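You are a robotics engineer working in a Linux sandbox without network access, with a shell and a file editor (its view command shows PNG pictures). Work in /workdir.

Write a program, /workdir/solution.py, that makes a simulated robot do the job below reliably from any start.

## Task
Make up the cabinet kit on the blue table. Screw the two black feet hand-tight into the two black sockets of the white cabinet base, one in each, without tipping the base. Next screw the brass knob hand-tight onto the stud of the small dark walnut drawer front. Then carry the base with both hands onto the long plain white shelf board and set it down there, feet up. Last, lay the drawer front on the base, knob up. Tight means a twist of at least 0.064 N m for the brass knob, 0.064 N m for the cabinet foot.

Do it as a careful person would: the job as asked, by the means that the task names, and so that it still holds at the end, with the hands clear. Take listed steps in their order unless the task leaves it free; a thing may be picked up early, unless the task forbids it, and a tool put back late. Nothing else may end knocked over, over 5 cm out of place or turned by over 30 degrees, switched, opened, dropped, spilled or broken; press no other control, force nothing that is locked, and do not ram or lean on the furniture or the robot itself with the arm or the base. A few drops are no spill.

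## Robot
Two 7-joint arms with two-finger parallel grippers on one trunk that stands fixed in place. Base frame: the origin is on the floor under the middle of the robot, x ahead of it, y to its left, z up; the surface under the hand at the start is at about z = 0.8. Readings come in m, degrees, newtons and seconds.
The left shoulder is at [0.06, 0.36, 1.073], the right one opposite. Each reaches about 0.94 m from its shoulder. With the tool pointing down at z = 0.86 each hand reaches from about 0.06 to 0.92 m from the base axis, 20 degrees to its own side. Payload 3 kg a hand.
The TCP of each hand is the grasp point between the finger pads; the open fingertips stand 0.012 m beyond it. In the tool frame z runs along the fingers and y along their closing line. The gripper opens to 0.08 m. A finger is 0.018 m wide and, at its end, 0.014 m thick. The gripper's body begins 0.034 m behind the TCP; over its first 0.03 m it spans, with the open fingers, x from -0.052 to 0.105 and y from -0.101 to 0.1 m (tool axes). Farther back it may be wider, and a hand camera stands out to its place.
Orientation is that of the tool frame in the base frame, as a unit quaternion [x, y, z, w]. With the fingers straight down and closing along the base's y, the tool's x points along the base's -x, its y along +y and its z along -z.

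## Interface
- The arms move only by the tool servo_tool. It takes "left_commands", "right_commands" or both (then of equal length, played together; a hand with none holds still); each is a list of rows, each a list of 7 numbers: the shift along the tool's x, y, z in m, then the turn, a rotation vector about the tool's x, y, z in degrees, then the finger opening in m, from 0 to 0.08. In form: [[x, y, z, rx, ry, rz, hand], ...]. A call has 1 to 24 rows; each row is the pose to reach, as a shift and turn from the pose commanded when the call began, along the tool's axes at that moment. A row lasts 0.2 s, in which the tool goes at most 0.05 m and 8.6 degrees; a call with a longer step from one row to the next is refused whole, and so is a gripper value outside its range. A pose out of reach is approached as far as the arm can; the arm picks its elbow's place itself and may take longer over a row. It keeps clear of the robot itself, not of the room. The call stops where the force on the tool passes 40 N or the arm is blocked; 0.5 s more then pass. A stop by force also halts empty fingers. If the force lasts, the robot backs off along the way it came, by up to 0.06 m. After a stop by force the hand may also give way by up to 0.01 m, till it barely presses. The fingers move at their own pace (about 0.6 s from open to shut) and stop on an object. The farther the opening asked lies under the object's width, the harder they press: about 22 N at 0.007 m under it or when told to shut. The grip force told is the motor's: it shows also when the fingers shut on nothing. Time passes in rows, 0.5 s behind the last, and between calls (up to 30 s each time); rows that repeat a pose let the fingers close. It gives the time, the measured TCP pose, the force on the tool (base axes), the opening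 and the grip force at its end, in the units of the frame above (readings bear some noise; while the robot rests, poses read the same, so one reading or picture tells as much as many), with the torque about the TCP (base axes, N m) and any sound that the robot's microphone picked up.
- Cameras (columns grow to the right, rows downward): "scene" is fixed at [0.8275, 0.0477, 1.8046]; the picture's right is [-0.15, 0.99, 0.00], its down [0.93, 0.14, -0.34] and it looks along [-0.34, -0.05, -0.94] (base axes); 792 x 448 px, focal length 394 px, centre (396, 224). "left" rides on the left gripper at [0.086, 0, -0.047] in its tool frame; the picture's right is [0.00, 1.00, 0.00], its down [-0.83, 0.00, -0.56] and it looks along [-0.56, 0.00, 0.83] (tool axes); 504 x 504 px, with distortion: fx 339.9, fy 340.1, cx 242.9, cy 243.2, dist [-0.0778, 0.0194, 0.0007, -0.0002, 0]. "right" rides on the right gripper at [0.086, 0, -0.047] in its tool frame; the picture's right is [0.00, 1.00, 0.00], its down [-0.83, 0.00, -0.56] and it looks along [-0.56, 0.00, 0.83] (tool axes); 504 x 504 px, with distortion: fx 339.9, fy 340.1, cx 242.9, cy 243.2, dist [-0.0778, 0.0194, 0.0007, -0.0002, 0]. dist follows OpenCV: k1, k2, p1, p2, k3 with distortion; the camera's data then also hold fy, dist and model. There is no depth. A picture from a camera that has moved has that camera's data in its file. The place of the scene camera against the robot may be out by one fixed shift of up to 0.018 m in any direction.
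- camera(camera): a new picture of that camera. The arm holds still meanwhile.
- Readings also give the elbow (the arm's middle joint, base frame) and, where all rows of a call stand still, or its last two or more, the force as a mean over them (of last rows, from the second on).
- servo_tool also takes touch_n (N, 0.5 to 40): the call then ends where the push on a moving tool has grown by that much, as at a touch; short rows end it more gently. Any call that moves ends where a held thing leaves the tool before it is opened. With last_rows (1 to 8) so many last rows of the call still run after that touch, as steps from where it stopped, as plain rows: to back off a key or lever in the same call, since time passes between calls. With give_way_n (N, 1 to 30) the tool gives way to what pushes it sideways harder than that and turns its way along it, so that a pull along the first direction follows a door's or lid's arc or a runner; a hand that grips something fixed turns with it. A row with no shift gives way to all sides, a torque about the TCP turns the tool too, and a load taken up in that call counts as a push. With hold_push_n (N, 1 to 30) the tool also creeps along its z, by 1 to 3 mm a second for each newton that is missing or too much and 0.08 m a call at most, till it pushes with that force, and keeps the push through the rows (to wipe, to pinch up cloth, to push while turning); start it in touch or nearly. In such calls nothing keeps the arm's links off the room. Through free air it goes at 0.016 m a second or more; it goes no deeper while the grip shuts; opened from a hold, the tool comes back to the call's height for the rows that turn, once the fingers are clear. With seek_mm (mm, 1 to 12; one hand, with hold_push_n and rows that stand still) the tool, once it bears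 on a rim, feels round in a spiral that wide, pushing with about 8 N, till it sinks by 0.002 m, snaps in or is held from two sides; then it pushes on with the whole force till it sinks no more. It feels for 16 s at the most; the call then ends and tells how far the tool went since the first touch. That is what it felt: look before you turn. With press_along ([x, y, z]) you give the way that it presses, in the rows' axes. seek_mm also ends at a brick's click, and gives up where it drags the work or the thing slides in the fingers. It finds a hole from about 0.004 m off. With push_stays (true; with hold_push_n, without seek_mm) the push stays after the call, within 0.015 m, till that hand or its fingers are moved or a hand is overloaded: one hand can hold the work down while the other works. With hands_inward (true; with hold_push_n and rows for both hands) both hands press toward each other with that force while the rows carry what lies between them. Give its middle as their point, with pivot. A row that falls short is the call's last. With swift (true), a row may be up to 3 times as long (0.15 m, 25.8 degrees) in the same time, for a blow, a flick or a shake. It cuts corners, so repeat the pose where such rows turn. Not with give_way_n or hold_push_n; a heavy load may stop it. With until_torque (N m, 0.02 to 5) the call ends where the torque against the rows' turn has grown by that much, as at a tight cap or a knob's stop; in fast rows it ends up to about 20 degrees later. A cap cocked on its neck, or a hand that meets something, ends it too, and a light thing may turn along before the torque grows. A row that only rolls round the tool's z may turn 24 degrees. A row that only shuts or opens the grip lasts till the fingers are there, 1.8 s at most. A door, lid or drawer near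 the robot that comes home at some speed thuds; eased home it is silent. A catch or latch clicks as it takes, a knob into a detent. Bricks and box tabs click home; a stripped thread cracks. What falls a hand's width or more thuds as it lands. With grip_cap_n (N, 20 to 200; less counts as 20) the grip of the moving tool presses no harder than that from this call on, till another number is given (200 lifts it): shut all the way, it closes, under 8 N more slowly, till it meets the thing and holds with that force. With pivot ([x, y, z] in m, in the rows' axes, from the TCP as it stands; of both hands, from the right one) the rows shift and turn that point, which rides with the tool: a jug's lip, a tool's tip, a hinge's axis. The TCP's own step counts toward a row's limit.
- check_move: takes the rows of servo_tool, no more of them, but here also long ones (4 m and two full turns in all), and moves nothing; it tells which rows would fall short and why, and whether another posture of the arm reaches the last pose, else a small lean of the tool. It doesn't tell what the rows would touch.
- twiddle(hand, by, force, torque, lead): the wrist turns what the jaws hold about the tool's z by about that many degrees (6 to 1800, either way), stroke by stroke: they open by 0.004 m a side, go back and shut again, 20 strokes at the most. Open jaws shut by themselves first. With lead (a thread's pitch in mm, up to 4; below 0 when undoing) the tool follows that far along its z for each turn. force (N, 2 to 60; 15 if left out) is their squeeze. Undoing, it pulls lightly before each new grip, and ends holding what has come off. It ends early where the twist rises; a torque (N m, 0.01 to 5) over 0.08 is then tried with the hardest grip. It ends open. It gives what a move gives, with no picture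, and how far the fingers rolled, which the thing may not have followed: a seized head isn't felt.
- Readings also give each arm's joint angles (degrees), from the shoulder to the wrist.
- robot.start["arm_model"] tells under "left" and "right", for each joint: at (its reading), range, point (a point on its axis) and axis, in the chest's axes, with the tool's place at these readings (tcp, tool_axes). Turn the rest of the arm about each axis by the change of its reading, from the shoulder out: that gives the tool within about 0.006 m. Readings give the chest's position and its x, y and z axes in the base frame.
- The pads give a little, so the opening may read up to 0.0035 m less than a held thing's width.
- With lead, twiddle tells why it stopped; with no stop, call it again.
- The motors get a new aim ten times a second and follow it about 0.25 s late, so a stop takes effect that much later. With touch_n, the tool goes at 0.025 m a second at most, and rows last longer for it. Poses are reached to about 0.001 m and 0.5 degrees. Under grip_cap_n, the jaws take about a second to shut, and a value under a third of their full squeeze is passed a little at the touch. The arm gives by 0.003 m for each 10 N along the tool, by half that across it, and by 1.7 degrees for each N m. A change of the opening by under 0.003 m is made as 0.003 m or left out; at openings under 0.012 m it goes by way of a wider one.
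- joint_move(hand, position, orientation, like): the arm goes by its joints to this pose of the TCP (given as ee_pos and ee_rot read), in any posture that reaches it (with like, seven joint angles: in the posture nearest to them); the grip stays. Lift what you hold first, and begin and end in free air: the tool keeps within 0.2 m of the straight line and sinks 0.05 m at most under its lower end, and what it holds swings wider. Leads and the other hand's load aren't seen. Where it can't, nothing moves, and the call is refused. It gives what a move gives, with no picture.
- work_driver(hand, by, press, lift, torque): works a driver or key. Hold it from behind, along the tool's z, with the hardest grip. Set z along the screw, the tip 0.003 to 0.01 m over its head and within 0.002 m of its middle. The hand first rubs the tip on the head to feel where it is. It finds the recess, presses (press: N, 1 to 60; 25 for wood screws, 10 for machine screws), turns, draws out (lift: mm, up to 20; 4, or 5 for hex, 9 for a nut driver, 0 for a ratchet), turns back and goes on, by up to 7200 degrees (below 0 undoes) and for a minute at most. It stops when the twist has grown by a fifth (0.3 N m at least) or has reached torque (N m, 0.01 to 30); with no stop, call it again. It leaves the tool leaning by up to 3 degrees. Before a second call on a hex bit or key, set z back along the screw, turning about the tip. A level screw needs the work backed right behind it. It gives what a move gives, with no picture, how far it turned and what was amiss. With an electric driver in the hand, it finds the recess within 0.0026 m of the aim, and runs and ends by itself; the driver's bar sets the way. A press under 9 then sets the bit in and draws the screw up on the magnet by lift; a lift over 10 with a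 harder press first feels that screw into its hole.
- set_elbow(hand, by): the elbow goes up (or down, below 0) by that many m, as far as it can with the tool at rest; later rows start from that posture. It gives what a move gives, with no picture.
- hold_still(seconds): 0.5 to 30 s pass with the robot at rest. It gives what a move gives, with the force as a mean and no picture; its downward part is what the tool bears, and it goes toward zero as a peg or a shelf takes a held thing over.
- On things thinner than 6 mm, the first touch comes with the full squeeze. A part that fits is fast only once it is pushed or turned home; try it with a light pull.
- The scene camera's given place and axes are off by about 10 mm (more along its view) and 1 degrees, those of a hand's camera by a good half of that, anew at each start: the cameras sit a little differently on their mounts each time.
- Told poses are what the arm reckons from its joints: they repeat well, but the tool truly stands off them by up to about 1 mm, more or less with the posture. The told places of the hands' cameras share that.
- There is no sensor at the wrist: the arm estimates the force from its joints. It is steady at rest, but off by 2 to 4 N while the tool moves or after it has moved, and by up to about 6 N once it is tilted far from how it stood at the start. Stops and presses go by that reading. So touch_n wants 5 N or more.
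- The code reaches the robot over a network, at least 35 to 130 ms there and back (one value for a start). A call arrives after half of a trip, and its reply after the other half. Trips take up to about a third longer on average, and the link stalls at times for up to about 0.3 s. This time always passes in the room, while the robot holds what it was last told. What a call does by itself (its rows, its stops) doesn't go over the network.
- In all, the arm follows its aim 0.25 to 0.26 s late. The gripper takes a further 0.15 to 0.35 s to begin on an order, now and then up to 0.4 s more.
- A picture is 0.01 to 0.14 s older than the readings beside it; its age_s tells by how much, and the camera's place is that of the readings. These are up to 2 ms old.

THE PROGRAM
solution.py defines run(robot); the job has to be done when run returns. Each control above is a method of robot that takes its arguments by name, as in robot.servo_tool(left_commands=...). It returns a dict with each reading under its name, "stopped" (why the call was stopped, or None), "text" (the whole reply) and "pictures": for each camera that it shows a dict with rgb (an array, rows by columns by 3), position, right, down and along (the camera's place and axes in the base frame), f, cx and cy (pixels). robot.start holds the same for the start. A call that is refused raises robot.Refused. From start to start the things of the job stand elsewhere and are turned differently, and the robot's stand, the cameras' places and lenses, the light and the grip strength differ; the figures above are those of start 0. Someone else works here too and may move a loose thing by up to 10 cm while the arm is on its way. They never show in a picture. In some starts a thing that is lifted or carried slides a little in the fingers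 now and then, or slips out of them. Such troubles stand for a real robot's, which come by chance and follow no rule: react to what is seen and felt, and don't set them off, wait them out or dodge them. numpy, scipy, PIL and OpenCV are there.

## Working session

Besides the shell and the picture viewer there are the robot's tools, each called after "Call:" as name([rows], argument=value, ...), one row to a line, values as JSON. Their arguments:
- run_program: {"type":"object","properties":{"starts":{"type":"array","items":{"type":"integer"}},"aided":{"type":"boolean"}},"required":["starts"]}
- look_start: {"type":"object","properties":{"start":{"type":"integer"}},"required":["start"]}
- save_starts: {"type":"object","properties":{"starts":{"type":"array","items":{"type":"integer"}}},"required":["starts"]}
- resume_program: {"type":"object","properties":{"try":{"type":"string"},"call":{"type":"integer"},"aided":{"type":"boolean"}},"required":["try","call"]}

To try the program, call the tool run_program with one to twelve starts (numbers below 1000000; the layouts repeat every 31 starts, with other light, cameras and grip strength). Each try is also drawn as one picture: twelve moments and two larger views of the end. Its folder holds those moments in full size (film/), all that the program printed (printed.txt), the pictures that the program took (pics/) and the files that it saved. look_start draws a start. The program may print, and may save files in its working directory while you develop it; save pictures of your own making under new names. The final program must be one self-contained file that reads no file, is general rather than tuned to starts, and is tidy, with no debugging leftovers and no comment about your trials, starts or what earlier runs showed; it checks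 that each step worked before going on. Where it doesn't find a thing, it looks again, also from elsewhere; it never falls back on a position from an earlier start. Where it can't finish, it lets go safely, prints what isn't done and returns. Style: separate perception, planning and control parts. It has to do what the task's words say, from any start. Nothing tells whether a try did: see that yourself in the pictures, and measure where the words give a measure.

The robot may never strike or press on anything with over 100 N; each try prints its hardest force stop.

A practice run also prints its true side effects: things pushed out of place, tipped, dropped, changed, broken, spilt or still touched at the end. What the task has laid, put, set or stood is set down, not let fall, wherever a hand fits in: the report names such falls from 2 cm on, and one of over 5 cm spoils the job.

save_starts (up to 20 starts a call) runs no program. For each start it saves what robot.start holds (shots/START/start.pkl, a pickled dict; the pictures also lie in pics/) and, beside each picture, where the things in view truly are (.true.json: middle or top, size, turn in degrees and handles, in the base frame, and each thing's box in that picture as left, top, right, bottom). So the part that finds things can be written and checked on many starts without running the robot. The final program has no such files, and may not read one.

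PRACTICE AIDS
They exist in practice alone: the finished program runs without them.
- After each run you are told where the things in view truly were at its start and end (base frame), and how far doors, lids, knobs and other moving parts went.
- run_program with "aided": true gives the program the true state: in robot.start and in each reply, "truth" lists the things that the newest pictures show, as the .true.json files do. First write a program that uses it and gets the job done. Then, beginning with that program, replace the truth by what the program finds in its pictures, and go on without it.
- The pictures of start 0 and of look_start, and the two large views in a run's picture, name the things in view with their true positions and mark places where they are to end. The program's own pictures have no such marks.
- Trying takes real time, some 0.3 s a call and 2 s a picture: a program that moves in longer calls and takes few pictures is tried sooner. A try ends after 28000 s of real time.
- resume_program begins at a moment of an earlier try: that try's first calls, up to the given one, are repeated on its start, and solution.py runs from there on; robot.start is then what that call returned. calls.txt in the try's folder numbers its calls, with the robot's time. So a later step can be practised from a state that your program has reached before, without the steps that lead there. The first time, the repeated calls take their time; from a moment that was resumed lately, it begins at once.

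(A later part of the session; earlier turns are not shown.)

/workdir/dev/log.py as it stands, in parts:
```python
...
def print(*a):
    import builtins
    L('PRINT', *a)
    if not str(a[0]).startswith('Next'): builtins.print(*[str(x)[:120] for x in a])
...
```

```bash
cd /workdir && cat src/c_planning.py
```

```text
# =============================================================================
# Planning
# =============================================================================

OPEN = 0.08
DOWN = np.diag([-1.0, 1.0, -1.0])
SIDE = {"left": 1, "right": -1}
SHOULDERS = {hand: np.array([0.06, 0.36 * SIDE[hand], 1.073]) for hand in HANDS}
ROLL_LOW, ROLL_HIGH = -142, 150     # the used range of the wrist, about its middle
FINGERTIP = 0.012                   # beyond the tool point
CARRY_GAP = 0.011                   # under whatever is carried

SPAN = 45                           # boards are moved by at most so many cells each way
SHIFTS = np.dstack([*np.mgrid[-SPAN:SPAN + 1, -SPAN:SPAN + 1], np.zeros([2 * SPAN + 1] * 2)]) * CELL


# --- The arm and the hand ----------------------------------------------------

def tool_pose(point, yaw, lean=(0, 0, 0)):
    """The fingers point down but for the lean; at yaw 0 the camera looks ahead."""
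    return Pose(np.array(point, float), turn(lean) @ turn(UP * yaw) @ DOWN)


def wrist_of(points, axis):
    return np.asarray(points) - 0.207 * axis


def middle_yaw(hand, point):
    """The yaw at which the last joint is in the middle of its range."""
    return heading(point - SHOULDERS[hand]) - 45 * SIDE[hand]


def roll_of(hand, tool):
    yaw = heading(-turn(-lean_of(-tool.axis)) @ tool.R[:, 0])
    return wrap(yaw - middle_yaw(hand, wrist_of(tool.p, tool.axis)))


def state_of(hand, tool, joint_roll=0.0):
    """Place, yaw and lean in one row; the yaw on the winding nearest to the last joint's roll."""
    roll = joint_roll + wrap(roll_of(hand, tool) - joint_roll)
    yaw = middle_yaw(hand, wrist_of(tool.p, tool.axis)) + roll
    return np.hstack([tool.p, yaw, lean_of(-tool.axis)])


def pose_of(state):
    return tool_pose(state[:3], state[3], state[4:])


def states_between(first, last, shift, angle):
    """Even steps of at most this shift and angle, without the first state."""
    change = last - first
    steps = max(np.linalg.norm(change[:3]) / shift,
                (abs(change[3]) + np.linalg.norm(change[4:])) / angle)
    return np.linspace(first, last, int(steps) + 2)[1:]


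def spare_reach(hand, points, axis=-UP):
    """How far tool points lie inside the arm's reach, between folded and stretched."""
    wrist = wrist_of(points, axis) - SHOULDERS[hand]
    along = np.sum(wrist * axis, axis=-1)
    across = np.sqrt(np.sum(wrist ** 2, axis=-1) - along ** 2)
    span = np.hypot(across - 0.088, along)
    return np.minimum(0.705 - span, span - 0.24)


def reaches(hand, tool):
    return spare_reach(hand, tool.p, tool.axis) > 0 and ROLL_LOW < roll_of(hand, tool) < ROLL_HIGH


def fingertips(opening):
    ys = [side * (opening / 2 + y) for side in (-1, 1) for y in (0, 0.014)]
    return np.array(list(product((-0.009, 0.009), ys, [FINGERTIP])))


@cache
def hand_points(opening):
    """Points on the underside of the hand and the wrist, in the tool frame."""
    fingers = product((-0.011, 0.011), (-opening / 2 - 0.026, opening / 2 + 0.026), [-0.025])
    body = product((-0.028, 0.028), np.linspace(-0.102, 0.102, 13), (-0.034, -0.1))
    camera = product(np.linspace(0.04, 0.105, 5), (-0.016, 0.016), [-0.03])
    box = product([-0.052], (-0.016, 0.016), (-0.04, -0.08))
    wrist = [radius * direction(angle) - back * UP for angle in range(0, 360, 20)
             for radius, back in ((0.06, 0.1), (0.06, 0.14), (0.1, 0.16), (0.14, 0.2))]
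    return np.array([*fingertips(opening), *fingers, *body, *camera, *box, *wrist])


def clears(heights, points):
    return bool(np.all(points[:, 2] > heights[map_index(points)]))


class Surroundings:
    """A map of heights with its things widened by a few margins."""

    def __init__(self, heights):
        self.widened = [grown(heights, cells) for cells in (1, 3, 5)]

    def freedom(self, points):
        """How many of the margins the points keep: 0 if they would touch something."""
        return sum(clears(heights, points) for heights in self.widened)


def shortfall(value, wanted):
    return np.maximum(wanted - value, 0)


def cheapest(options):
    """The plan of the (cost, plan) pair that costs least; None if there is none."""
    return min(options, key=lambda option: option[0], default=(None, None))[1]


# --- Looking -----------------------------------------------------------------

def stations(places):
    """Pairs of tool poses, from the left hand's (x, y, z, yaw, pitch) and its mirror image."""
    return [{hand: tool_pose((x, side * y - 0.02, z), side * yaw, pitch * direction(side * yaw + 90))
             for hand, side in SIDE.items()} for x, y, z, yaw, pitch in places]


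SURVEY = stations([(0.5, 0.22, 1.22, 0, 34), (0.67, 0.22, 1.16, 0, 18), (0.68, 0.26, 1.15, -90, 20)])
SECOND_SURVEY = stations([(0.74, 0.2, 1.08, -50, 5), (0.62, 0.4, 1.15, 10, 10),
                          (0.48, 0.22, 1.12, -100, 10)])
PARKED, = stations([(0.5, 0.42, 1.08, 0, 0)])
PADS_IN_VIEW = 0.045    # the opening at which a camera best sees its own finger pads


# --- Taking, carrying and setting down with one hand --------------------------

APPROACH = 0.055        # the hand stops this far short of a grasp, to look
TOPPLING = 105          # a part that is let go with this tilt settles on its side


def head_grasps(hand, part, pose):
    """Tool poses that hold a part's head along its axis, those with the longest stroke first."""
    head = part.head_of(pose)
    return [tool_pose(head, middle_yaw(hand, head) + roll, lean_of(pose.axis))
            for roll in range(ROLL_HIGH - 5, ROLL_LOW, -10)]


def grasp_freedom(around, hand, part, grasp):
    if not (reaches(hand, grasp) and reaches(hand, grasp.shifted(-APPROACH * grasp.axis))):
        return 0
    return around.freedom(grasp.apply(hand_points(part.opening)))


def plan_grasp(scene, part, pose):
    """How the part's own hand takes it from straight above; None if it can't."""
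    if pose.tilt > 1:
        return None
    around = Surroundings(scene.relief(pose))
    options = [(-grasp_freedom(around, part.hand, part, grasp), grasp)
               for grasp in head_grasps(part.hand, part, pose)]
    return cheapest(option for option in options if option[0] < 0)


def plan_pairing(scene, board):
    """Which loose part goes on which seat next: (seat, the part's pose, whether it stands there)."""
    part, options = board.part, []
    for seat, pose in product(scene.free_seats(board), scene.loose[part]):
        place = scene.seat(board, seat).p
        on_seat = apart(place, pose.p) < 0.006 and pose.tilt < 1
        cost = (-10 * on_seat - 3 * (pose.tilt > 1) + (plan_grasp(scene, part, pose) is None)
                - spare_reach(part.hand, place) - spare_reach(part.hand, pose.p))
        options.append((cost, (seat, pose, on_seat)))
    return cheapest(options)


def upright(held, point, yaw):
    """The tool pose that holds a part on a point, upright as far as a picture can tell."""
    lean = lean_of(tool_pose(point, yaw).R @ held.axis)
    noticeable = np.radians(np.linalg.norm(lean)) * held.p[2] > 0.0013
    tool = tool_pose(point, yaw, -lean * noticeable)
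    return tool.shifted(-tool.R @ held.p)


def leaning_grasps(part, pose, any_way):
    """Tool poses that close across the head and lean about that line: a level diameter, or any line."""
    yaws = range(0, 360, 20) if any_way else heading(pose.axis) + np.array([0, 180])
    floor = pose.apply(vertices_of(part.shape))[:, 2].min() + 0.004
    for yaw, lean, rise in product(yaws, range(-50, 51, 10 if any_way else 5), (0, part.width / 7)):
        grasp = tool_pose(part.head_of(pose), yaw, lean * direction(yaw + 90))
        yield grasp.shifted(UP * max(floor - grasp.apply(fingertips(0))[:, 2].min(), rise))


def free_spots(scene, part, pose):
    """Places on the bare table where a part is easily taken again, the best first."""
    spots = MAP_XY[::6, ::6].reshape(-1, 2)
    spots = np.column_stack([spots, np.full(len(spots), TABLE_Z)])
    room = room_map(scene.relief(pose))[map_index(spots)]
    reach = spare_reach(part.hand, spots + UP * part.head)
    cost = apart(spots, pose.p) + 3 * shortfall(room, 0.09) + 3 * shortfall(reach, 0.07)
    return [spots[k] for k in np.argsort(cost) if room[k] > 0.04 and reach[k] > 0.03][:12]


def placed(part, rotation, spot, spin=0):
    return Pose(spot - UP * (vertices_of(part.shape) @ rotation[2]).min(), turn(UP * spin) @ rotation)


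def tilting_grasps(around, part, pose, tilt):
    """Yield (hand, grasp, its freedom, the part's new rotation) for ways to get its tilt down to this."""
    swing = max(pose.tilt - tilt, 0)
    grasps = leaning_grasps(part, pose, pose.on_end or (part is KNOB and not swing))
    for grasp, angle in product(grasps, {swing, -swing}):
        tilted = placed(part, turn(angle * grasp.R[:, 1]) @ pose.R, ORIGIN.p)
        release = tilted @ pose.inverse() @ grasp
        lowest = release.apply(hand_points(part.opening))[:, 2].min()
        if tilted.tilt < tilt + 1 and release.tilt > 121 and lowest > 0:
            for hand in HANDS:
                if freedom := grasp_freedom(around, hand, part, grasp):
                    yield hand, grasp, freedom, tilted.R


def plan_moving(around, part, pose, grasps, spot, spins):
    """The best of some ways to put a part on a spot: (hand, grasp, release)."""
    options = []
    for (hand, grasp, freedom, rotation), spin in product(grasps, spins):
        release = placed(part, rotation, spot, spin) @ pose.inverse() @ grasp
        if later := grasp_freedom(around, hand, part, release):
            rolls = np.array([roll_of(hand, grasp), roll_of(hand, release)])
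            cost = (1000 * grasp.p[2] - min(grasp.tilt, release.tilt) - 8 * (freedom + later)
                    + 0.08 * np.ptp(rolls) + shortfall(115, np.abs(rolls)).sum() + 10 * (hand != part.hand))
            options.append((cost, (hand, grasp, release)))
    return cheapest(options)


def plan_standing_up(scene, part, pose):
    """How to stand a part on a free spot within reach: (hand, grasp, release).

    One that is upside down is first laid on its side; one too hemmed in to be tilted is first put clear.
    """
    around, spots = Surroundings(scene.relief(pose)), free_spots(scene, part, pose)
    tilt = TOPPLING if pose.tilt > TOPPLING else part.righting
    for at_once in (True, False):
        grasps = list(tilting_grasps(around, part, pose, tilt if at_once else 180))
        for spot in spots if grasps else []:
            spins = [spin for spin in range(-180, 180, 20)
                     if at_once or any(tilting_grasps(around, part, placed(part, pose.R, spot, spin), tilt))]
            if plan := plan_moving(around, part, pose, grasps, spot, spins):
                return plan
    return None


def plan_route(heights, hand, start, goal, load, facing=0.0):
    """Tool poses from over start to over goal that keep a load just clear of all that it passes.

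    load holds the points of the hand and of what it carries, in the tool frame. The route is
    straight or bends once, on a circle round the goal; one of the bends tried lies toward facing.
    """
    heights, options = grown(heights, 2), []
    first, last = state_of(hand, start), state_of(hand, goal)
    bends = [np.hstack([goal.p + radius * direction(facing + angle), end[3:]]) for radius, angle, end
             in product((0.08, 0.15, 0.22, 0.3), range(0, 360, 20), (first, last))]
    for bend in [(first + last) / 2] + bends:
        states = np.vstack([first, states_between(first, bend, 0.014, 7),
                            states_between(bend, last, 0.014, 7)])
        rotations = turn(states[:, 4:]) @ turn(states[:, 3:4] * UP) @ DOWN
        points = states[:, None, :3] + load @ rotations.transpose(0, 2, 1)
        states[:, 2] += (heights[map_index(points)] - points[..., 2]).max(axis=1) + CARRY_GAP
        states[:, 2] = ndimage.maximum_filter1d(states[:, 2], 5)
        reach = spare_reach(hand, states[:, :3], rotations[:, :, 2])
        cost = states[:, 2].max() + 0.0004 * len(states) + shortfall(reach, 0).sum()
        options.append((cost, states))
    return [pose_of(state) for state in cheapest(options)]


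def load_of(shape, held, opening):
    """Points on the undersides of the hand and of what it holds, in the tool frame."""
    undersides = [piece.points[::3] * [1, 1, 0] + UP * piece.vertices[:, 2].min() for piece in shape]
    return np.vstack([hand_points(opening), held.apply(np.vstack(undersides))])


def plan_laying(scene):
    """How to lay the drawer front between the feet, across their line: (hand, grasp, release)."""
    front, base = scene.poses[FRONT], scene.poses[BASE]
    around, options = Surroundings(scene.relief(front)), []
    knob = scene.seat(FRONT, 0)
    grasps = [(hand, grasp) for hand in HANDS for grasp in head_grasps(hand, KNOB, knob)]
    for (hand, grasp), across in product(grasps, (-90, 90)):
        release = base @ Pose(UP * BASE_SIZE[2], turn(UP * across)) @ front.inverse() @ grasp
        freedom = grasp_freedom(around, hand, KNOB, grasp)
        if freedom and reaches(hand, release):
            past_feet = abs(abs(wrap(release.yaw - base.yaw, 180)) - 40)
            rolling = abs(roll_of(hand, release) - roll_of(hand, grasp))
            cramped = shortfall(spare_reach(hand, release.p), 0.04)
            if past_feet < 12:
                options.append((past_feet - 8 * freedom + 0.03 * rolling + 300 * cramped,
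                                (hand, grasp, release)))
    return cheapest(options)


# --- Carrying the base with both hands ----------------------------------------

CORNER_ANGLE = 55       # between the base's length and the way that a hand faces its corner
CORNER_HEIGHT = 0.017   # of the tool points over the base's underside
CORNER_PLAY = 0.008     # between fingers and base while the hands come down
DIAGONALS = (1, -1)


def corner_grips(base, diagonal, play=CORNER_PLAY):
    """The tool poses in which the open fingers straddle two opposite corners of the base."""
    outward = direction(CORNER_ANGLE)
    corner = BASE_SIZE / 2 - OPEN / 2 * outward[[1, 0, 2]] + 0.009 * outward + play
    corner = at_height(corner, CORNER_HEIGHT) * [1, diagonal, 1]
    grip = tool_pose(corner, 180 + diagonal * CORNER_ANGLE)
    grips = [base @ grip, base @ grip.turned(UP * 180, np.zeros(3))]
    return dict(zip(HANDS, sorted(grips, key=lambda tool: -tool.p[1])))


CORNER_SPAN = apart(*[tool.p for tool in corner_grips(ORIGIN, 1, 0).values()])


@cache
def plan_shelf_places(shelf):
    """For the diagonals that suit the arms best: where they put the base, as near the middle as they can."""
    options = []
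    lengthwise = level_pose(shelf.p, shelf.p[2] + SHELF_SIZE[2], shelf.yaw)
    for along, across, spin in product(np.arange(-0.1, 0.101, 0.01), np.arange(-0.04, 0.041, 0.01),
                                       (-8, 0, 8)):
        place = lengthwise @ Pose(np.array([along, across, 0]), turn(UP * spin))
        for diagonal in DIAGONALS if SHELF.inset(shelf, BASE.rim(place)).min() > 0.009 else []:
            reach = min(spare_reach(hand, tool.p) for hand, tool in corner_grips(place, diagonal).items())
            cost = 8 * shortfall(reach, 0.025) + abs(along) + 3 * abs(across) + 0.01 * abs(spin)
            options.append((cost, diagonal, place))
    options.sort(key=lambda option: -option[0])
    return {diagonal: place for cost, diagonal, place in options if cost < options[-1][0] + 0.03}


def corner_slack(room, base, diagonal, shifts):
    """How much reach and finger room a corner grip has to spare, with the base shifted."""
    slacks = []
    for hand, tool in corner_grips(base, diagonal).items():
        tips = tool.apply(fingertips(OPEN)) + shifts[..., None, :]
        slacks += [spare_reach(hand, tool.p + shifts), 2 * (room[map_index(tips)].min(axis=-1) - CELL)]
    return np.min(slacks, axis=0)


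def plan_carry(scene):
    """Which corners to take the base by, and where to put it: (diagonal, pose)."""
    base, room = scene.poses[BASE], room_around(scene, BASE)
    return cheapest((-corner_slack(room, base, diagonal, np.zeros(3)), (diagonal, place))
                    for diagonal, place in plan_shelf_places(scene.poses[SHELF]).items())


def poses_between(first, last, shift, angle):
    change = difference(last, first)
    count = int(max(np.linalg.norm(change[:3]) / shift, np.linalg.norm(change[3:]) / angle)) + 1
    return [stepped(first, change * (k + 1) / count) for k in range(count)]


def plan_flight(scene, place):
    """The poses of the base in short stages: up, across just clear of all that it passes, and down."""
    base = scene.poses[BASE]
    place = level_pose(place.p, place.p[2], base.yaw + wrap(place.yaw - base.yaw, 180))
    heights = grown(scene.relief(base), 4)
    passed = max(heights[map_index(BASE.rim(pose))].max() for pose in poses_between(base, place, 0.01, 3))
    lifted = level_pose(base.p, min(passed, TABLE_Z + CLUTTER_HEIGHT) + 0.02, base.yaw)
    stages = [base, lifted, place.at(lifted.p[2]), place.shifted(0.003 * UP), place.shifted(-0.002 * UP)]
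    return sum((poses_between(first, last, shift, 6)
                for first, last, shift in zip(stages, stages[1:], (0.02, 0.05, 0.012, 0.012))), [base])


# --- Bringing a board to where it can be worked on -----------------------------

WANTED_SLACK = 0.03


def room_map(heights, floor=TABLE_Z):
    """Each cell's distance from what stands higher than the floor; negative inside it."""
    taken = heights > floor + 0.005
    return CELL * (ndimage.distance_transform_edt(~taken) - ndimage.distance_transform_edt(taken))


def room_around(scene, board):
    """The room map for a board; loose parts that rest on it go with it."""
    pose = scene.poses[board]
    riders = [loose for poses in scene.loose.values() for loose in poses
              if board.inset(pose, loose.p) > 0]
    return room_map(scene.relief(pose, *riders, under=pose.p[2] + 0.04), pose.p[2])


def room_by_shift(room, points):
    """The least room at a set of points, for each of the SHIFTS."""
    padded, size = np.pad(room, SPAN), 2 * SPAN + 1
    return np.min([padded[i:i + size, j:j + size] for i, j in zip(*map_index(points))], axis=0)


def joint_slack(scene, board, pose):
    """For each of the SHIFTS, how well a board's edges keep off the table's joint, where they catch."""
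    corners = pose.apply(np.array(list(product((-0.5, 0.5), (-0.5, 0.5), [0]))) * board.size)
    distances = np.sort([room_by_shift(scene.from_joint, [corner]) for corner in corners], axis=0)
    return 2 * (distances[1] - 0.021)


def slack_by_shift(scene, board, pose, room):
    """For each of the SHIFTS, the margin by which the work still due on a board can be done there."""
    slacks = []
    if scene.free_seats(board):
        part = board.part
        heads = [pose.apply(board.seats[seat] + UP * part.head) + SHIFTS
                 for seat in scene.free_seats(board)]
        slacks.append(np.max([spare_reach(part.hand, head) for head in heads], axis=0) - 0.012)
        if board is FRONT:
            slacks += [apart(heads[0], foot) - 0.148 for foot in scene.poses[BASE].apply(SOCKETS)]
            slacks.append(joint_slack(scene, board, pose))
    if board is BASE and scene.fitted[BASE]:
        shelf = scene.poses[SHELF]
        diagonals = plan_shelf_places(shelf) if abs(wrap(pose.yaw - shelf.yaw, 180)) < 45 else []
        slacks.append(np.max([corner_slack(room, pose, diagonal, SHIFTS) for diagonal in diagonals]
                             + [np.full(SHIFTS.shape[:2], -0.1)], axis=0))
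    return np.min(slacks, axis=0)


def is_workable(scene, board):
    return slack_by_shift(scene, board, scene.poses[board], room_around(scene, board))[SPAN, SPAN] > 0


def end_cost(scene, board, pose, room):
    """For each of the SHIFTS, how bad a place it is for a board: cramped, or across the table's joint."""
    slack, rim = slack_by_shift(scene, board, pose, room), board.rim(pose)
    return (2000 * shortfall(slack, 0.008) + 200 * shortfall(slack, WANTED_SLACK)
            + 100 * shortfall(room_by_shift(room, rim), 0.035)
            + 80 * shortfall(room_by_shift(scene.from_joint, rim), 0.015))


def plan_drag(scene, board):
    """The straight shift that best brings a board to where it is workable: (cost, shift)."""
    pose, room = scene.poses[board], room_around(scene, board)
    rim_room = room_by_shift(room, board.rim(pose))
    cost = end_cost(scene, board, pose, room) + 20 * np.linalg.norm(SHIFTS, axis=-1)
    for share in np.linspace(0.05, 1, 20):
        on_the_way = sample(rim_room, SPAN + share * SHIFTS[..., 1::-1] / CELL)
        cost += (shortfall(on_the_way, min(rim_room[SPAN, SPAN], 0.016)) / 0.008) ** 2
    return cost.min(), SHIFTS.reshape(-1, 3)[cost.argmin()]


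def plan_press(scene, board, shift):
    """How shut fingertips bear on a board to drag it by a shift: (hand, tool pose)."""
    pose, options = scene.poses[board], []
    around, way = Surroundings(scene.relief()), direction(heading(shift))
    middle = pose.apply(UP * board.size[2])
    spots = [middle + ahead * way for ahead in (0.025, 0.05, 0.08)]
    for hand, spot, lean, roll in product(HANDS, spots, (12, 20, 28, 36), (0, 90, -90)):
        outward = heading(spot - SHOULDERS[hand])
        tool = tool_pose(np.zeros(3), outward + roll, lean * direction(outward - 90))
        tips = tool.apply(fingertips(0))
        tool = tool.shifted(spot - tips[tips[:, 2] < tips[:, 2].min() + 1e-4].mean(axis=0))
        points = tool.apply(hand_points(0)) + UP * 0.002
        freedom = around.freedom(points)
        if (freedom and board.inset(pose, spot) > 0.015
                and reaches(hand, tool) and reaches(hand, tool.shifted(shift))):
            cramped = shortfall(spare_reach(hand, tool.p, tool.axis), 0.03)
            options.append((lean - 5 * freedom + 500 * cramped + 0.1 * abs(roll), (hand, tool)))
    return cheapest(options)


def plan_swing(scene, seat):
    """How to swing the base to where it is workable by a fitted foot: (cost, poses of the base).

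    Every step turns the base clockwise and shifts it by one cell at most, so that the twist on
    the foot always tightens it. Room is left for the base to lag as the foot creeps in the fingers.
    """
    start, room = scene.poses[BASE], room_around(scene, BASE)
    costs = np.full(SHIFTS.shape[:2], 1e9)
    costs[SPAN, SPAN] = 0
    moves = np.array(list(product((0, -1, 1), repeat=2)))
    layers, options = [], []
    for angle in range(3, 200, 3):
        pose = start.turned(-UP * angle, start.p)
        arrivals = np.array([np.roll(costs, move, (0, 1)) + 0.03 * np.abs(move).sum() for move in moves])
        head = pose.apply(SOCKETS[seat] + UP * FOOT.head)
        rims = np.vstack([BASE.rim(pose.turned(UP * lag, head)) for lag in (0, min(angle / 5, 18))])
        costs = (arrivals.min(axis=0) + 0.05
                 + (shortfall(spare_reach(FOOT.hand, head + SHIFTS), 0.01) / 0.004) ** 2
                 + (shortfall(room_by_shift(room, rims), 0.02) / 0.012) ** 2)
        costs[[0, -1]] = costs[:, [0, -1]] = 1e9
        layers.append((pose, arrivals.argmin(axis=0)))
        askew = abs(wrap(pose.yaw - scene.poses[SHELF].yaw, 180))
        if askew < 38:
            total = costs + end_cost(scene, BASE, pose, room) + 0.04 * askew
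            options.append((total.min(), len(layers), np.unravel_index(total.argmin(), total.shape)))
    cost, count, cell = min(options)
    poses = []
    for pose, came_by in reversed(layers[:count]):
        poses.insert(0, pose.shifted(SHIFTS[cell]))
        cell = tuple(cell - moves[came_by[cell]])
    return cost, poses
```

```bash
cd /workdir && cat src/a_head.py
```

```text
"""Make up the cabinet kit: feet into the base, knob onto the drawer front,
base onto the shelf with both hands, drawer front onto the base.

The file has five parts: geometry and the kit's shapes, perception, planning,
control, and the job. Lengths are in m, angles in degrees, forces in N.
"""
from contextlib import suppress
from copy import copy
from dataclasses import dataclass, field
from functools import cache, partial
from itertools import product

import cv2
import numpy as np
from scipy import ndimage
from scipy.spatial import ConvexHull
from scipy.spatial.transform import Rotation


class Setback(Exception):
    """A step went wrong, or a thing is not where it was: let go, look again and go on."""


# =============================================================================
# Geometry and the kit's shapes
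# =============================================================================

UP = np.array([0.0, 0.0, 1.0])
HANDS = ("left", "right")


def turn(vector):
    """Rotation matrix of a rotation vector in degrees."""
    return Rotation.from_rotvec(np.array(vector, float), degrees=True).as_matrix()


def turn_vector(matrix):
    return Rotation.from_matrix(matrix).as_rotvec(degrees=True)


def wrap(angle, period=360.0):
    return (angle + period / 2) % period - period / 2


def heading(vector):
    return float(np.degrees(np.arctan2(vector[1], vector[0])))


def direction(angle):
    return turn(UP * angle)[:, 0]


def at_height(point, z):
    return np.array([point[0], point[1], z])


def apart(a, b):
    """Distance of points as seen from above."""
    return np.linalg.norm(np.asarray(a)[..., :2] - np.asarray(b)[..., :2], axis=-1)


def lean_of(axis):
    """The level rotation vector that takes the vertical to this axis."""
    hinge = np.cross(UP, axis)
    size = np.linalg.norm(hinge)
    angle = np.degrees(np.arctan2(size, axis[2]))
    return hinge / size * angle if size > 1e-9 else np.array([angle, 0.0, 0.0])


@dataclass(eq=False)
class Pose:
    p: np.ndarray
    R: np.ndarray = field(default_factory=lambda: np.eye(3))

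    def apply(self, points):
        return np.asarray(points) @ self.R.T + self.p

    def __matmul__(self, other):
        return Pose(self.apply(other.p), self.R @ other.R)

    def inverse(self):
        return Pose(-self.R.T @ self.p, self.R.T)

    def shifted(self, by):
        return Pose(self.p + by, self.R)

    def at(self, z):
        return Pose(at_height(self.p, z), self.R)

    def turned(self, vector, about):
        """This pose, turned about a point."""
        rotation = turn(vector)
        return Pose(about + rotation @ (self.p - about), rotation @ self.R)

    @property
    def axis(self):
        return self.R[:, 2]

    @property
    def yaw(self):
        return heading(self.R[:, 0])

    @property
    def tilt(self):
        return float(np.linalg.norm(lean_of(self.axis)))

    @property
    def on_end(self):
        """Upright or upside down."""
        return abs(self.axis[2]) > 0.9998


ORIGIN = Pose(np.zeros(3))


def level_pose(point, z, yaw=0.0):
    return Pose(at_height(point, z), turn(UP * yaw))


class Piece:
    """A convex solid of one colour, with sample points along its edges in a range of heights."""

    def __init__(self, vertices, colour, spacing, lowest=-1.0, highest=1.0):
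        self.vertices, self.colour = np.array(vertices, float), colour
        hull = ConvexHull(self.vertices)
        self.planes = np.unique(hull.equations.round(7), axis=0)
        samples = []
        for face, neighbours in enumerate(hull.neighbors):
            for other in neighbours[neighbours > face]:
                first, second = hull.equations[[face, other], :3]
                a, b = self.vertices[np.intersect1d(hull.simplices[face], hull.simplices[other])]
                if first @ second > 0.9999 or not lowest < min(a[2], b[2]) < highest:
                    continue
                length = np.linalg.norm(b - a)
                count = max(1, round(length / spacing))
                samples += [(a + (b - a) * (k + 0.5) / count, (b - a) / length, first, second)
                            for k in range(count)]
        self.points, self.tangents, self.face_a, self.face_b = np.reshape(samples, (-1, 4, 3)).swapaxes(0, 1)

    def crossed_by(self, eye, rays, until):
        """Which of the lines eye + t * ray, with 0 < t < until, pass through the solid."""
        slope = rays @ self.planes[:, :3].T
        slope[slope == 0] = 1e-12
        t = -(self.planes[:, :3] @ eye + self.planes[:, 3] + 1e-4) / slope
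        enters = np.where(slope < 0, t, 0).max(axis=1)
        leaves = np.where(slope > 0, t, until).min(axis=1)
        return enters < np.minimum(leaves, until)


def slab(size, colour, spacing):
    """A board. Only its top edges are used: the lower ones lie in its own shadow."""
    rounded = size - [0.0008, 0.0008, 0.0004]
    corners = np.array(list(product((-0.5, 0.5), (-0.5, 0.5), (0, 1)))) * rounded
    return [Piece(corners, colour, spacing, lowest=size[2] / 2)]


def lathe(profile, colour, spacing, origin, highest=1.0):
    """A round part, from (radius, height) pairs, bottom first."""
    circle = np.array([direction(angle) for angle in range(0, 360, 10)])
    rings = [circle * radius + UP * z + origin for radius, z in profile]
    return [Piece(np.vstack([low, high]), colour, spacing, highest=highest)
            for low, high in zip(rings, rings[1:]) if high[0, 2] > low[0, 2]]


def vertices_of(shape):
    return np.vstack([piece.vertices for piece in shape])


def pad_shape(opening):
    """The black finger pads, in the tool frame."""
    boxes = [((-0.0086, 0.0079), (-0.0003, 0.0079)), ((0.0077, 0.008), (0.0005, 0.0095))]
    return [Piece(list(product(x, side * (opening / 2 + np.array(y)), (-0.0054, 0.0106))),
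                  "black", 0.001) for side in (-1, 1) for x, y in boxes]


TABLE_Z = 0.8
SHELF_SIZE = np.array([0.55, 0.30, 0.016])
BASE_SIZE = np.array([0.30, 0.20, 0.018])
FRONT_SIZE = np.array([0.16, 0.09, 0.018])
SOCKETS = np.array([[0.09, 0, 0.03], [-0.09, 0, 0.03]])   # their tops, on the base
STUD = UP * FRONT_SIZE[2]                                 # its root, on the drawer front
STUD_LENGTH = 0.007
THREAD_TURN = 540.0                                       # from where a thread takes to its seat

SOCKET_PROFILE = [(0.0246, -0.012), (0.0246, 0)]
FOOT_PROFILE = [(0.0145, 0), (0.0145, 0.0652), (0.0273, 0.0652), (0.0273, 0.0785)]
KNOB_PROFILE = [(0.0108, 0), (0.0078, 0.003), (0.0078, 0.011), (0.0156, 0.0178), (0.0157, 0.0248),
                (0.0089, 0.0297)]

SOCKET_SHAPES = [lathe(SOCKET_PROFILE, "black", 0.003, socket) for socket in SOCKETS]


@dataclass(eq=False)
class Part:
    """A kind of screw-on part. Its frame has the origin under it and z along its axis."""
    name: str
    hand: str
    colour: str
    profile: list
    glare: float        # in the hand, its outline above this height mirrors the room
    width: float        # of the head, by which it is held
    head: float         # height of the head's middle
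    opening: float      # of the fingers round the head
    pitch: float        # of the thread
    seat_push: float    # keeps the board from turning until the twist is well over hand-tight
    stand_off: float    # held this far beyond its seat, it leaves the seat in the camera's view
    lying_tilt: float   # of its axis when it lies on its side
    righting: float     # it rights itself when let go with this tilt

    def __post_init__(self):
        self.shape = self.shape_at(np.zeros(3))
        self.shape_in_hand = self.shape_at(np.zeros(3), self.glare)

    def shape_at(self, origin, highest=1.0):
        return lathe(self.profile, self.colour, self.width / 15, origin, highest)

    def head_of(self, pose):
        return pose.apply(UP * self.head)

    @property
    def travel(self):
        return self.pitch * THREAD_TURN / 360


FOOT = Part("foot", "right", "black", FOOT_PROFILE, glare=np.inf, width=0.056, head=0.072, opening=0.08,
            pitch=0.003, seat_push=5, stand_off=0.038, lying_tilt=79, righting=0)
KNOB = Part("knob", "left", "brass", KNOB_PROFILE, glare=0.028, width=0.032, head=0.021, opening=0.055,
            pitch=0.002, seat_push=12, stand_off=0.01, lying_tilt=75, righting=15)


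@dataclass(eq=False)
class Board:
    """A kind of board. Its frame has the origin under its middle and x along its length."""
    name: str
    size: np.ndarray
    bare: list
    part: Part = None
    seats: tuple = ()   # where its parts sit when they are screwed home

    def __post_init__(self):
        self.fittings = [self.part.shape_at(seat) for seat in self.seats]

    def rim(self, pose):
        return pose.apply(self.bare[0].points)

    def inset(self, pose, points):
        """How far points lie inside the board's outline, as seen from above."""
        local = (np.asarray(points) - pose.p) @ turn(UP * pose.yaw)
        return np.min(self.size[:2] / 2 - np.abs(local[..., :2]), axis=-1)


SHELF = Board("shelf", SHELF_SIZE, slab(SHELF_SIZE, "white", 0.012))
BASE = Board("base", BASE_SIZE, sum(SOCKET_SHAPES, slab(BASE_SIZE, "white", 0.008)), FOOT, SOCKETS)
FRONT = Board("drawer front", FRONT_SIZE, slab(FRONT_SIZE, "walnut", 0.004), KNOB, [STUD])
BOARDS = (SHELF, BASE, FRONT)
```

```bash
cd /workdir && cat > dev/t36.py <<'EOF'
import glob, re
for f in sorted(glob.glob('/workdir/runs/*/log.txt')):
    on = False; out = []; fr = None
    for l in open(f):
        if l.startswith('lay_front'): on = True; out.append('|')
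        elif l.startswith(('survey', 'release')): on = False
        if not on: continue
        m = re.search(r'truth front \[(.*?)\] (\S+) (\S+)', l)
        if m: fr = ([float(x) for x in m[1].split(',')], float(m[2]), m[3])
        m = re.search(r'\] t \S+ (\d+) .*?[lr] \[(.*?)\].* w (\S+)', l)
        if m and fr and float(m[3]) < 0.04:
            p = [float(x) for x in m[2].split(',')]
            out.append(f"{m[1]}r({(fr[0][0]-p[0])*1000:.0f},{(fr[0][1]-p[1])*1000:.0f},{(fr[0][2]-p[2])*1000:.0f}) y{fr[1]:.0f} t{fr[2]} w{float(m[3])*1000:.1f}"); fr = None
    if out: print(f.split('/')[-2], *out)
EOF
python3 dev/t36.py | cut -c1-250
```

```text
020_start0 |
020_start2 | |
021_start0 | 24r(-0,1,-30) y177 t0 w30.7 18r(-0,1,-31) y180 t0 w30.7 19r(-0,1,-30) y180 t0 w30.7
021_start2 | 24r(-0,-1,-30) y3 t0 w30.8 24r(-0,-0,-30) y-8 t0 w30.8 4r(0,0,-30) y-8 t1 w30.8 21r(-1,-0,-30) y-8 t0 w30.8
021_start30 | 1r(-0,1,-31) y101 t0 w30.7 24r(0,-0,-31) y51 t0 w30.7 24r(-0,-0,-31) y8 t0 w30.7 3r(0,0,-30) y8 t0 w30.7 21r(1,0,-31) y8 t0 w30.7
021_start5 | 1r(1,-0,-31) y165 t0 w30.9 24r(-0,-0,-31) y165 t0 w30.9 24r(0,-0,-31) y174 t0 w30.9 19r(-0,-1,-31) y174 t0 w30.9
022_start32 | 24r(-1,-0,-29) y178 t0 w30.7 24r(-1,0,-30) y174 t1 w30.7 1r(-1,1,-29) y174 t1 w30.7 21r(0,1,-30) y174 t0 w30.7
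022_start34 | 1r(-0,0,-29) y25 t0 w30.6 24r(-0,0,-29) y10 t0 w30.6 19r(-1,0,-29) y1 t0 w30.6 20r(-0,0,-30) y1 t0 w30.6
022_start35 | 24r(-0,-1,-31) y23 t0 w30.8 22r(-1,-0,-31) y1 t0 w30.8 21r(0,-0,-31) y1 t0 w30.8
022_start37 | 24r(0,1,-30) y14 t1 w31.0 22r(1,1,-29) y1 t1 w31.0 21r(0,0,-30) y1 t0 w31.0
022_start38 | 24r(-1,1,-29) y-179 t0 w30.7 22r(-1,1,-30) y-179 t0 w30.7 20r(-1,1,-30) y-179 t0 w30.7
022_start39 | 1r(0,-1,-30) y178 t0 w30.7 24r(-0,-1,-30) y-180 t1 w30.7 16r(0,-1,-30) y-179 t0 w30.7 20r(0,-0,-31) y-179 t0 w30.7
022_start40 | 24r(1,-1,-30) y-133 t0 w30.7 24r(0,0,-30) y-180 t0 w30.7 1r(0,-1,-30) y180 t0 w30.7 19r(0,-0,-30) y180 t0 w30.7
022_start41 | 24r(0,1,-31) y2 t0 w30.7 22r(0,0,-30) y1 t0 w30.7 21r(-1,-0,-30) y1 t0 w30.7
023_start42 | 1r(1,-1,-29) y-143 t0 w30.8 24r(1,-1,-29) y-167 t0 w30.8 24r(0,-1,-29) y178 t0 w30.8 2r(-0,-1,-29) y178 t0 w30.8 19r(0,-1,-29) y178 t0 w30.8
023_start43 | 24r(1,1,-30) y180 t0 w30.6 18r(1,0,-30) y-179 t1 w30.6 19r(1,-0,-30) y-179 t0 w30.6
023_start44 | 24r(0,2,-30) y45 t0 w30.7 23r(1,2,-30) y-4 t0 w30.7 20r(1,1,-30) y-4 t0 w30.7
023_start45 | 1r(-1,-1,-30) y169 t0 w31.0 24r(-0,-1,-30) y177 t0 w31.0 16r(-1,-1,-30) y179 t0 w31.0 21r(0,-1,-30) y179 t0 w31.0
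023_start46 | 24r(-0,-0,-30) y77 t0 w30.6 21r(-0,1,-30) y4 t1 w30.6 22r(-0,1,-30) y4 t0 w30.6
023_start47 | 1r(-0,1,-31) y-106 t0 w30.7 24r(-0,1,-30) y-106 t0 w30.7 21r(0,1,-30) y171 t0 w30.7 21r(1,1,-31) y171 t0 w30.7
023_start48 | 1r(0,1,-29) y79 t0 w30.8 24r(42,24,-41) y81 t0 w0.0 | 24r(-0,1,-29) y26 t0 w30.8 16r(0,1,-30) y1 t0 w30.8 21r(1,1,-30) y1 t0 w30.8
023_start49 | 1r(0,-0,-29) y93 t0 w30.6 24r(35,30,-41) y91 t0 w0.0 | 24r(1,-0,-30) y28 t0 w30.6 16r(0,-0,-31) y1 t0 w30.6 18r(1,0,-31) y1 t0 w30.6
023_start50 | 24r(1,0,-29) y-112 t0 w30.9 24r(-0,-1,-30) y-179 t0 w30.9 19r(0,-1,-30) y-179 t0 w30.9
023_start51 | 24r(-1,-0,-31) y-146 t0 w30.8 17r(0,1,-31) y177 t0 w30.8 21r(-0,0,-31) y177 t0 w30.8
029_start83 |
029_start84 |
029_start85 |
029_start87 |
029_start88 |
029_start89 |
029_start90 |
029_start91 |
035_start104 | 24r(-1,0,-30) y-169 t0 w30.6 24r(-0,1,-29) y177 t0 w30.6 2r(-1,1,-30) y177 t0 w30.6 21r(-1,0,-30) y177 t0 w30.6
035_start107 | 1r(-1,2,-30) y171 t0 w30.7 24r(-2,1,-30) y177 t0 w30.7 21r(-1,1,-30) y-180 t0 w30.7 20r(-1,2,-30) y-180 t0 w30.7
035_start111 | 1r(-1,0,-30) y94 t0 w30.6 24r(24,20,-58) y56 t0 w0.0 | 1r(-0,-0,-30) y56 t0 w30.6 24r(-1,1,-30) y1 t0 w30.6 4r(-1,1,-29) y0 t0 w30.6 21r(-1,0,-30) y0 t0 w30.6
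035_start116 | 1r(-0,1,-30) y165 t0 w30.8 24r(-0,1,-29) y177 t1 w30.8 19r(-0,1,-29) y-180 t0 w30.8 21r(0,1,-30) y-180 t0 w30.8
035_start117 | 1r(-1,0,-29) y-46 t0 w30.8 24r(-0,-0,-30) y-11 t0 w30.8 20r(-1,-0,-30) y1 t1 w30.8 21r(-1,-1,-30) y1 t0 w30.8
035_start118 | 24r(1,1,-31) y25 t0 w30.7 13r(1,1,-31) y7 t0 w30.7 19r(-0,1,-31) y7 t0 w30.7
035_start119 | 24r(2,0,-29) y39 t0 w31.0 18r(2,-1,-29) y0 t0 w31.0 18r(2,-1,-30) y0 t0 w31.0
035_start120 | 24r(-0,0,-31) y1 t0 w31.0 22r(-1,0,-31) y0 t0 w31.0 21r(-0,0,-31) y0 t0 w31.0
035_start121 | 24r(-1,0,-31) y34 t0 w31.0 17r(-0,1,-30) y-1 t0 w31.0 21r(-1,1,-31) y-1 t0 w31.0
035_start122 | 1r(-0,0,-29) y79 t0 w31.0 24r(-0,0,-29) y31 t0 w31.0 20r(1,-0,-29) y0 t0 w31.0 21r(1,-1,-29) y0 t0 w31.0
036_start128 | 1r(-1,1,-30) y59 t0 w30.6 24r(1,1,-29) y22 t0 w30.6 21r(1,1,-30) y1 t0 w30.6 19r(1,1,-30) y0 t0 w30.6
036_start133 | 1r(-1,-1,-29) y-74 t0 w30.8 24r(10,4,-40) y-109 t0 w30.4 18r(7,-10,-40) y172 t3 w30.4 21r(6,-9,-41) y172 t0 w30.4
036_start137 | 24r(-0,-1,-29) y163 t0 w30.7 21r(-1,-0,-29) y175 t0 w30.7 21r(-1,-1,-29) y175 t0 w30.7
036_start138 | 24r(-0,0,-30) y-178 t0 w30.7 18r(0,0,-31) y-180 t0 w30.7 20r(0,-0,-31) y-180 t0 w30.7
036_start143 | 1r(0,-0,-30) y-106 t0 w30.7 24r(-0,-0,-31) y-153 t0 w30.7 24r(0,0,-30) y-180 t0 w30.7 1r(0,-1,-30) y-180 t0 w30.7 19r(-0,0,-31) y-180 t0 w30.7
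036_start149 | 1r(0,0,-30) y94 t0 w30.7 24r(-0,-0,-30) y94 t0 w30.7 18r(0,-0,-30) y9 t1 w30.7 21r(-0,0,-30) y9 t0 w30.7
036_start154 | 24r(-1,0,-30) y48 t0 w32.1 24r(0,1,-29) y7 t1 w32.1 3r(0,-0,-29) y7 t0 w32.1 21r(0,0,-29) y7 t0 w32.1
041_start149 | 24r(1,-1,-30) y36 t0 w30.7 18r(-0,-0,-30) y5 t1 w30.7 18r(0,0,-30) y5 t0 w30.7
047_start5028 | 1r(-0,-1,-29) y41 t0 w30.6 24r(13,-3,-40) y9 t17 w30.2 16r(10,-13,-39) y-22 t21 w30.2 21r(1,-4,-42) y-24 t3 w30.2
```

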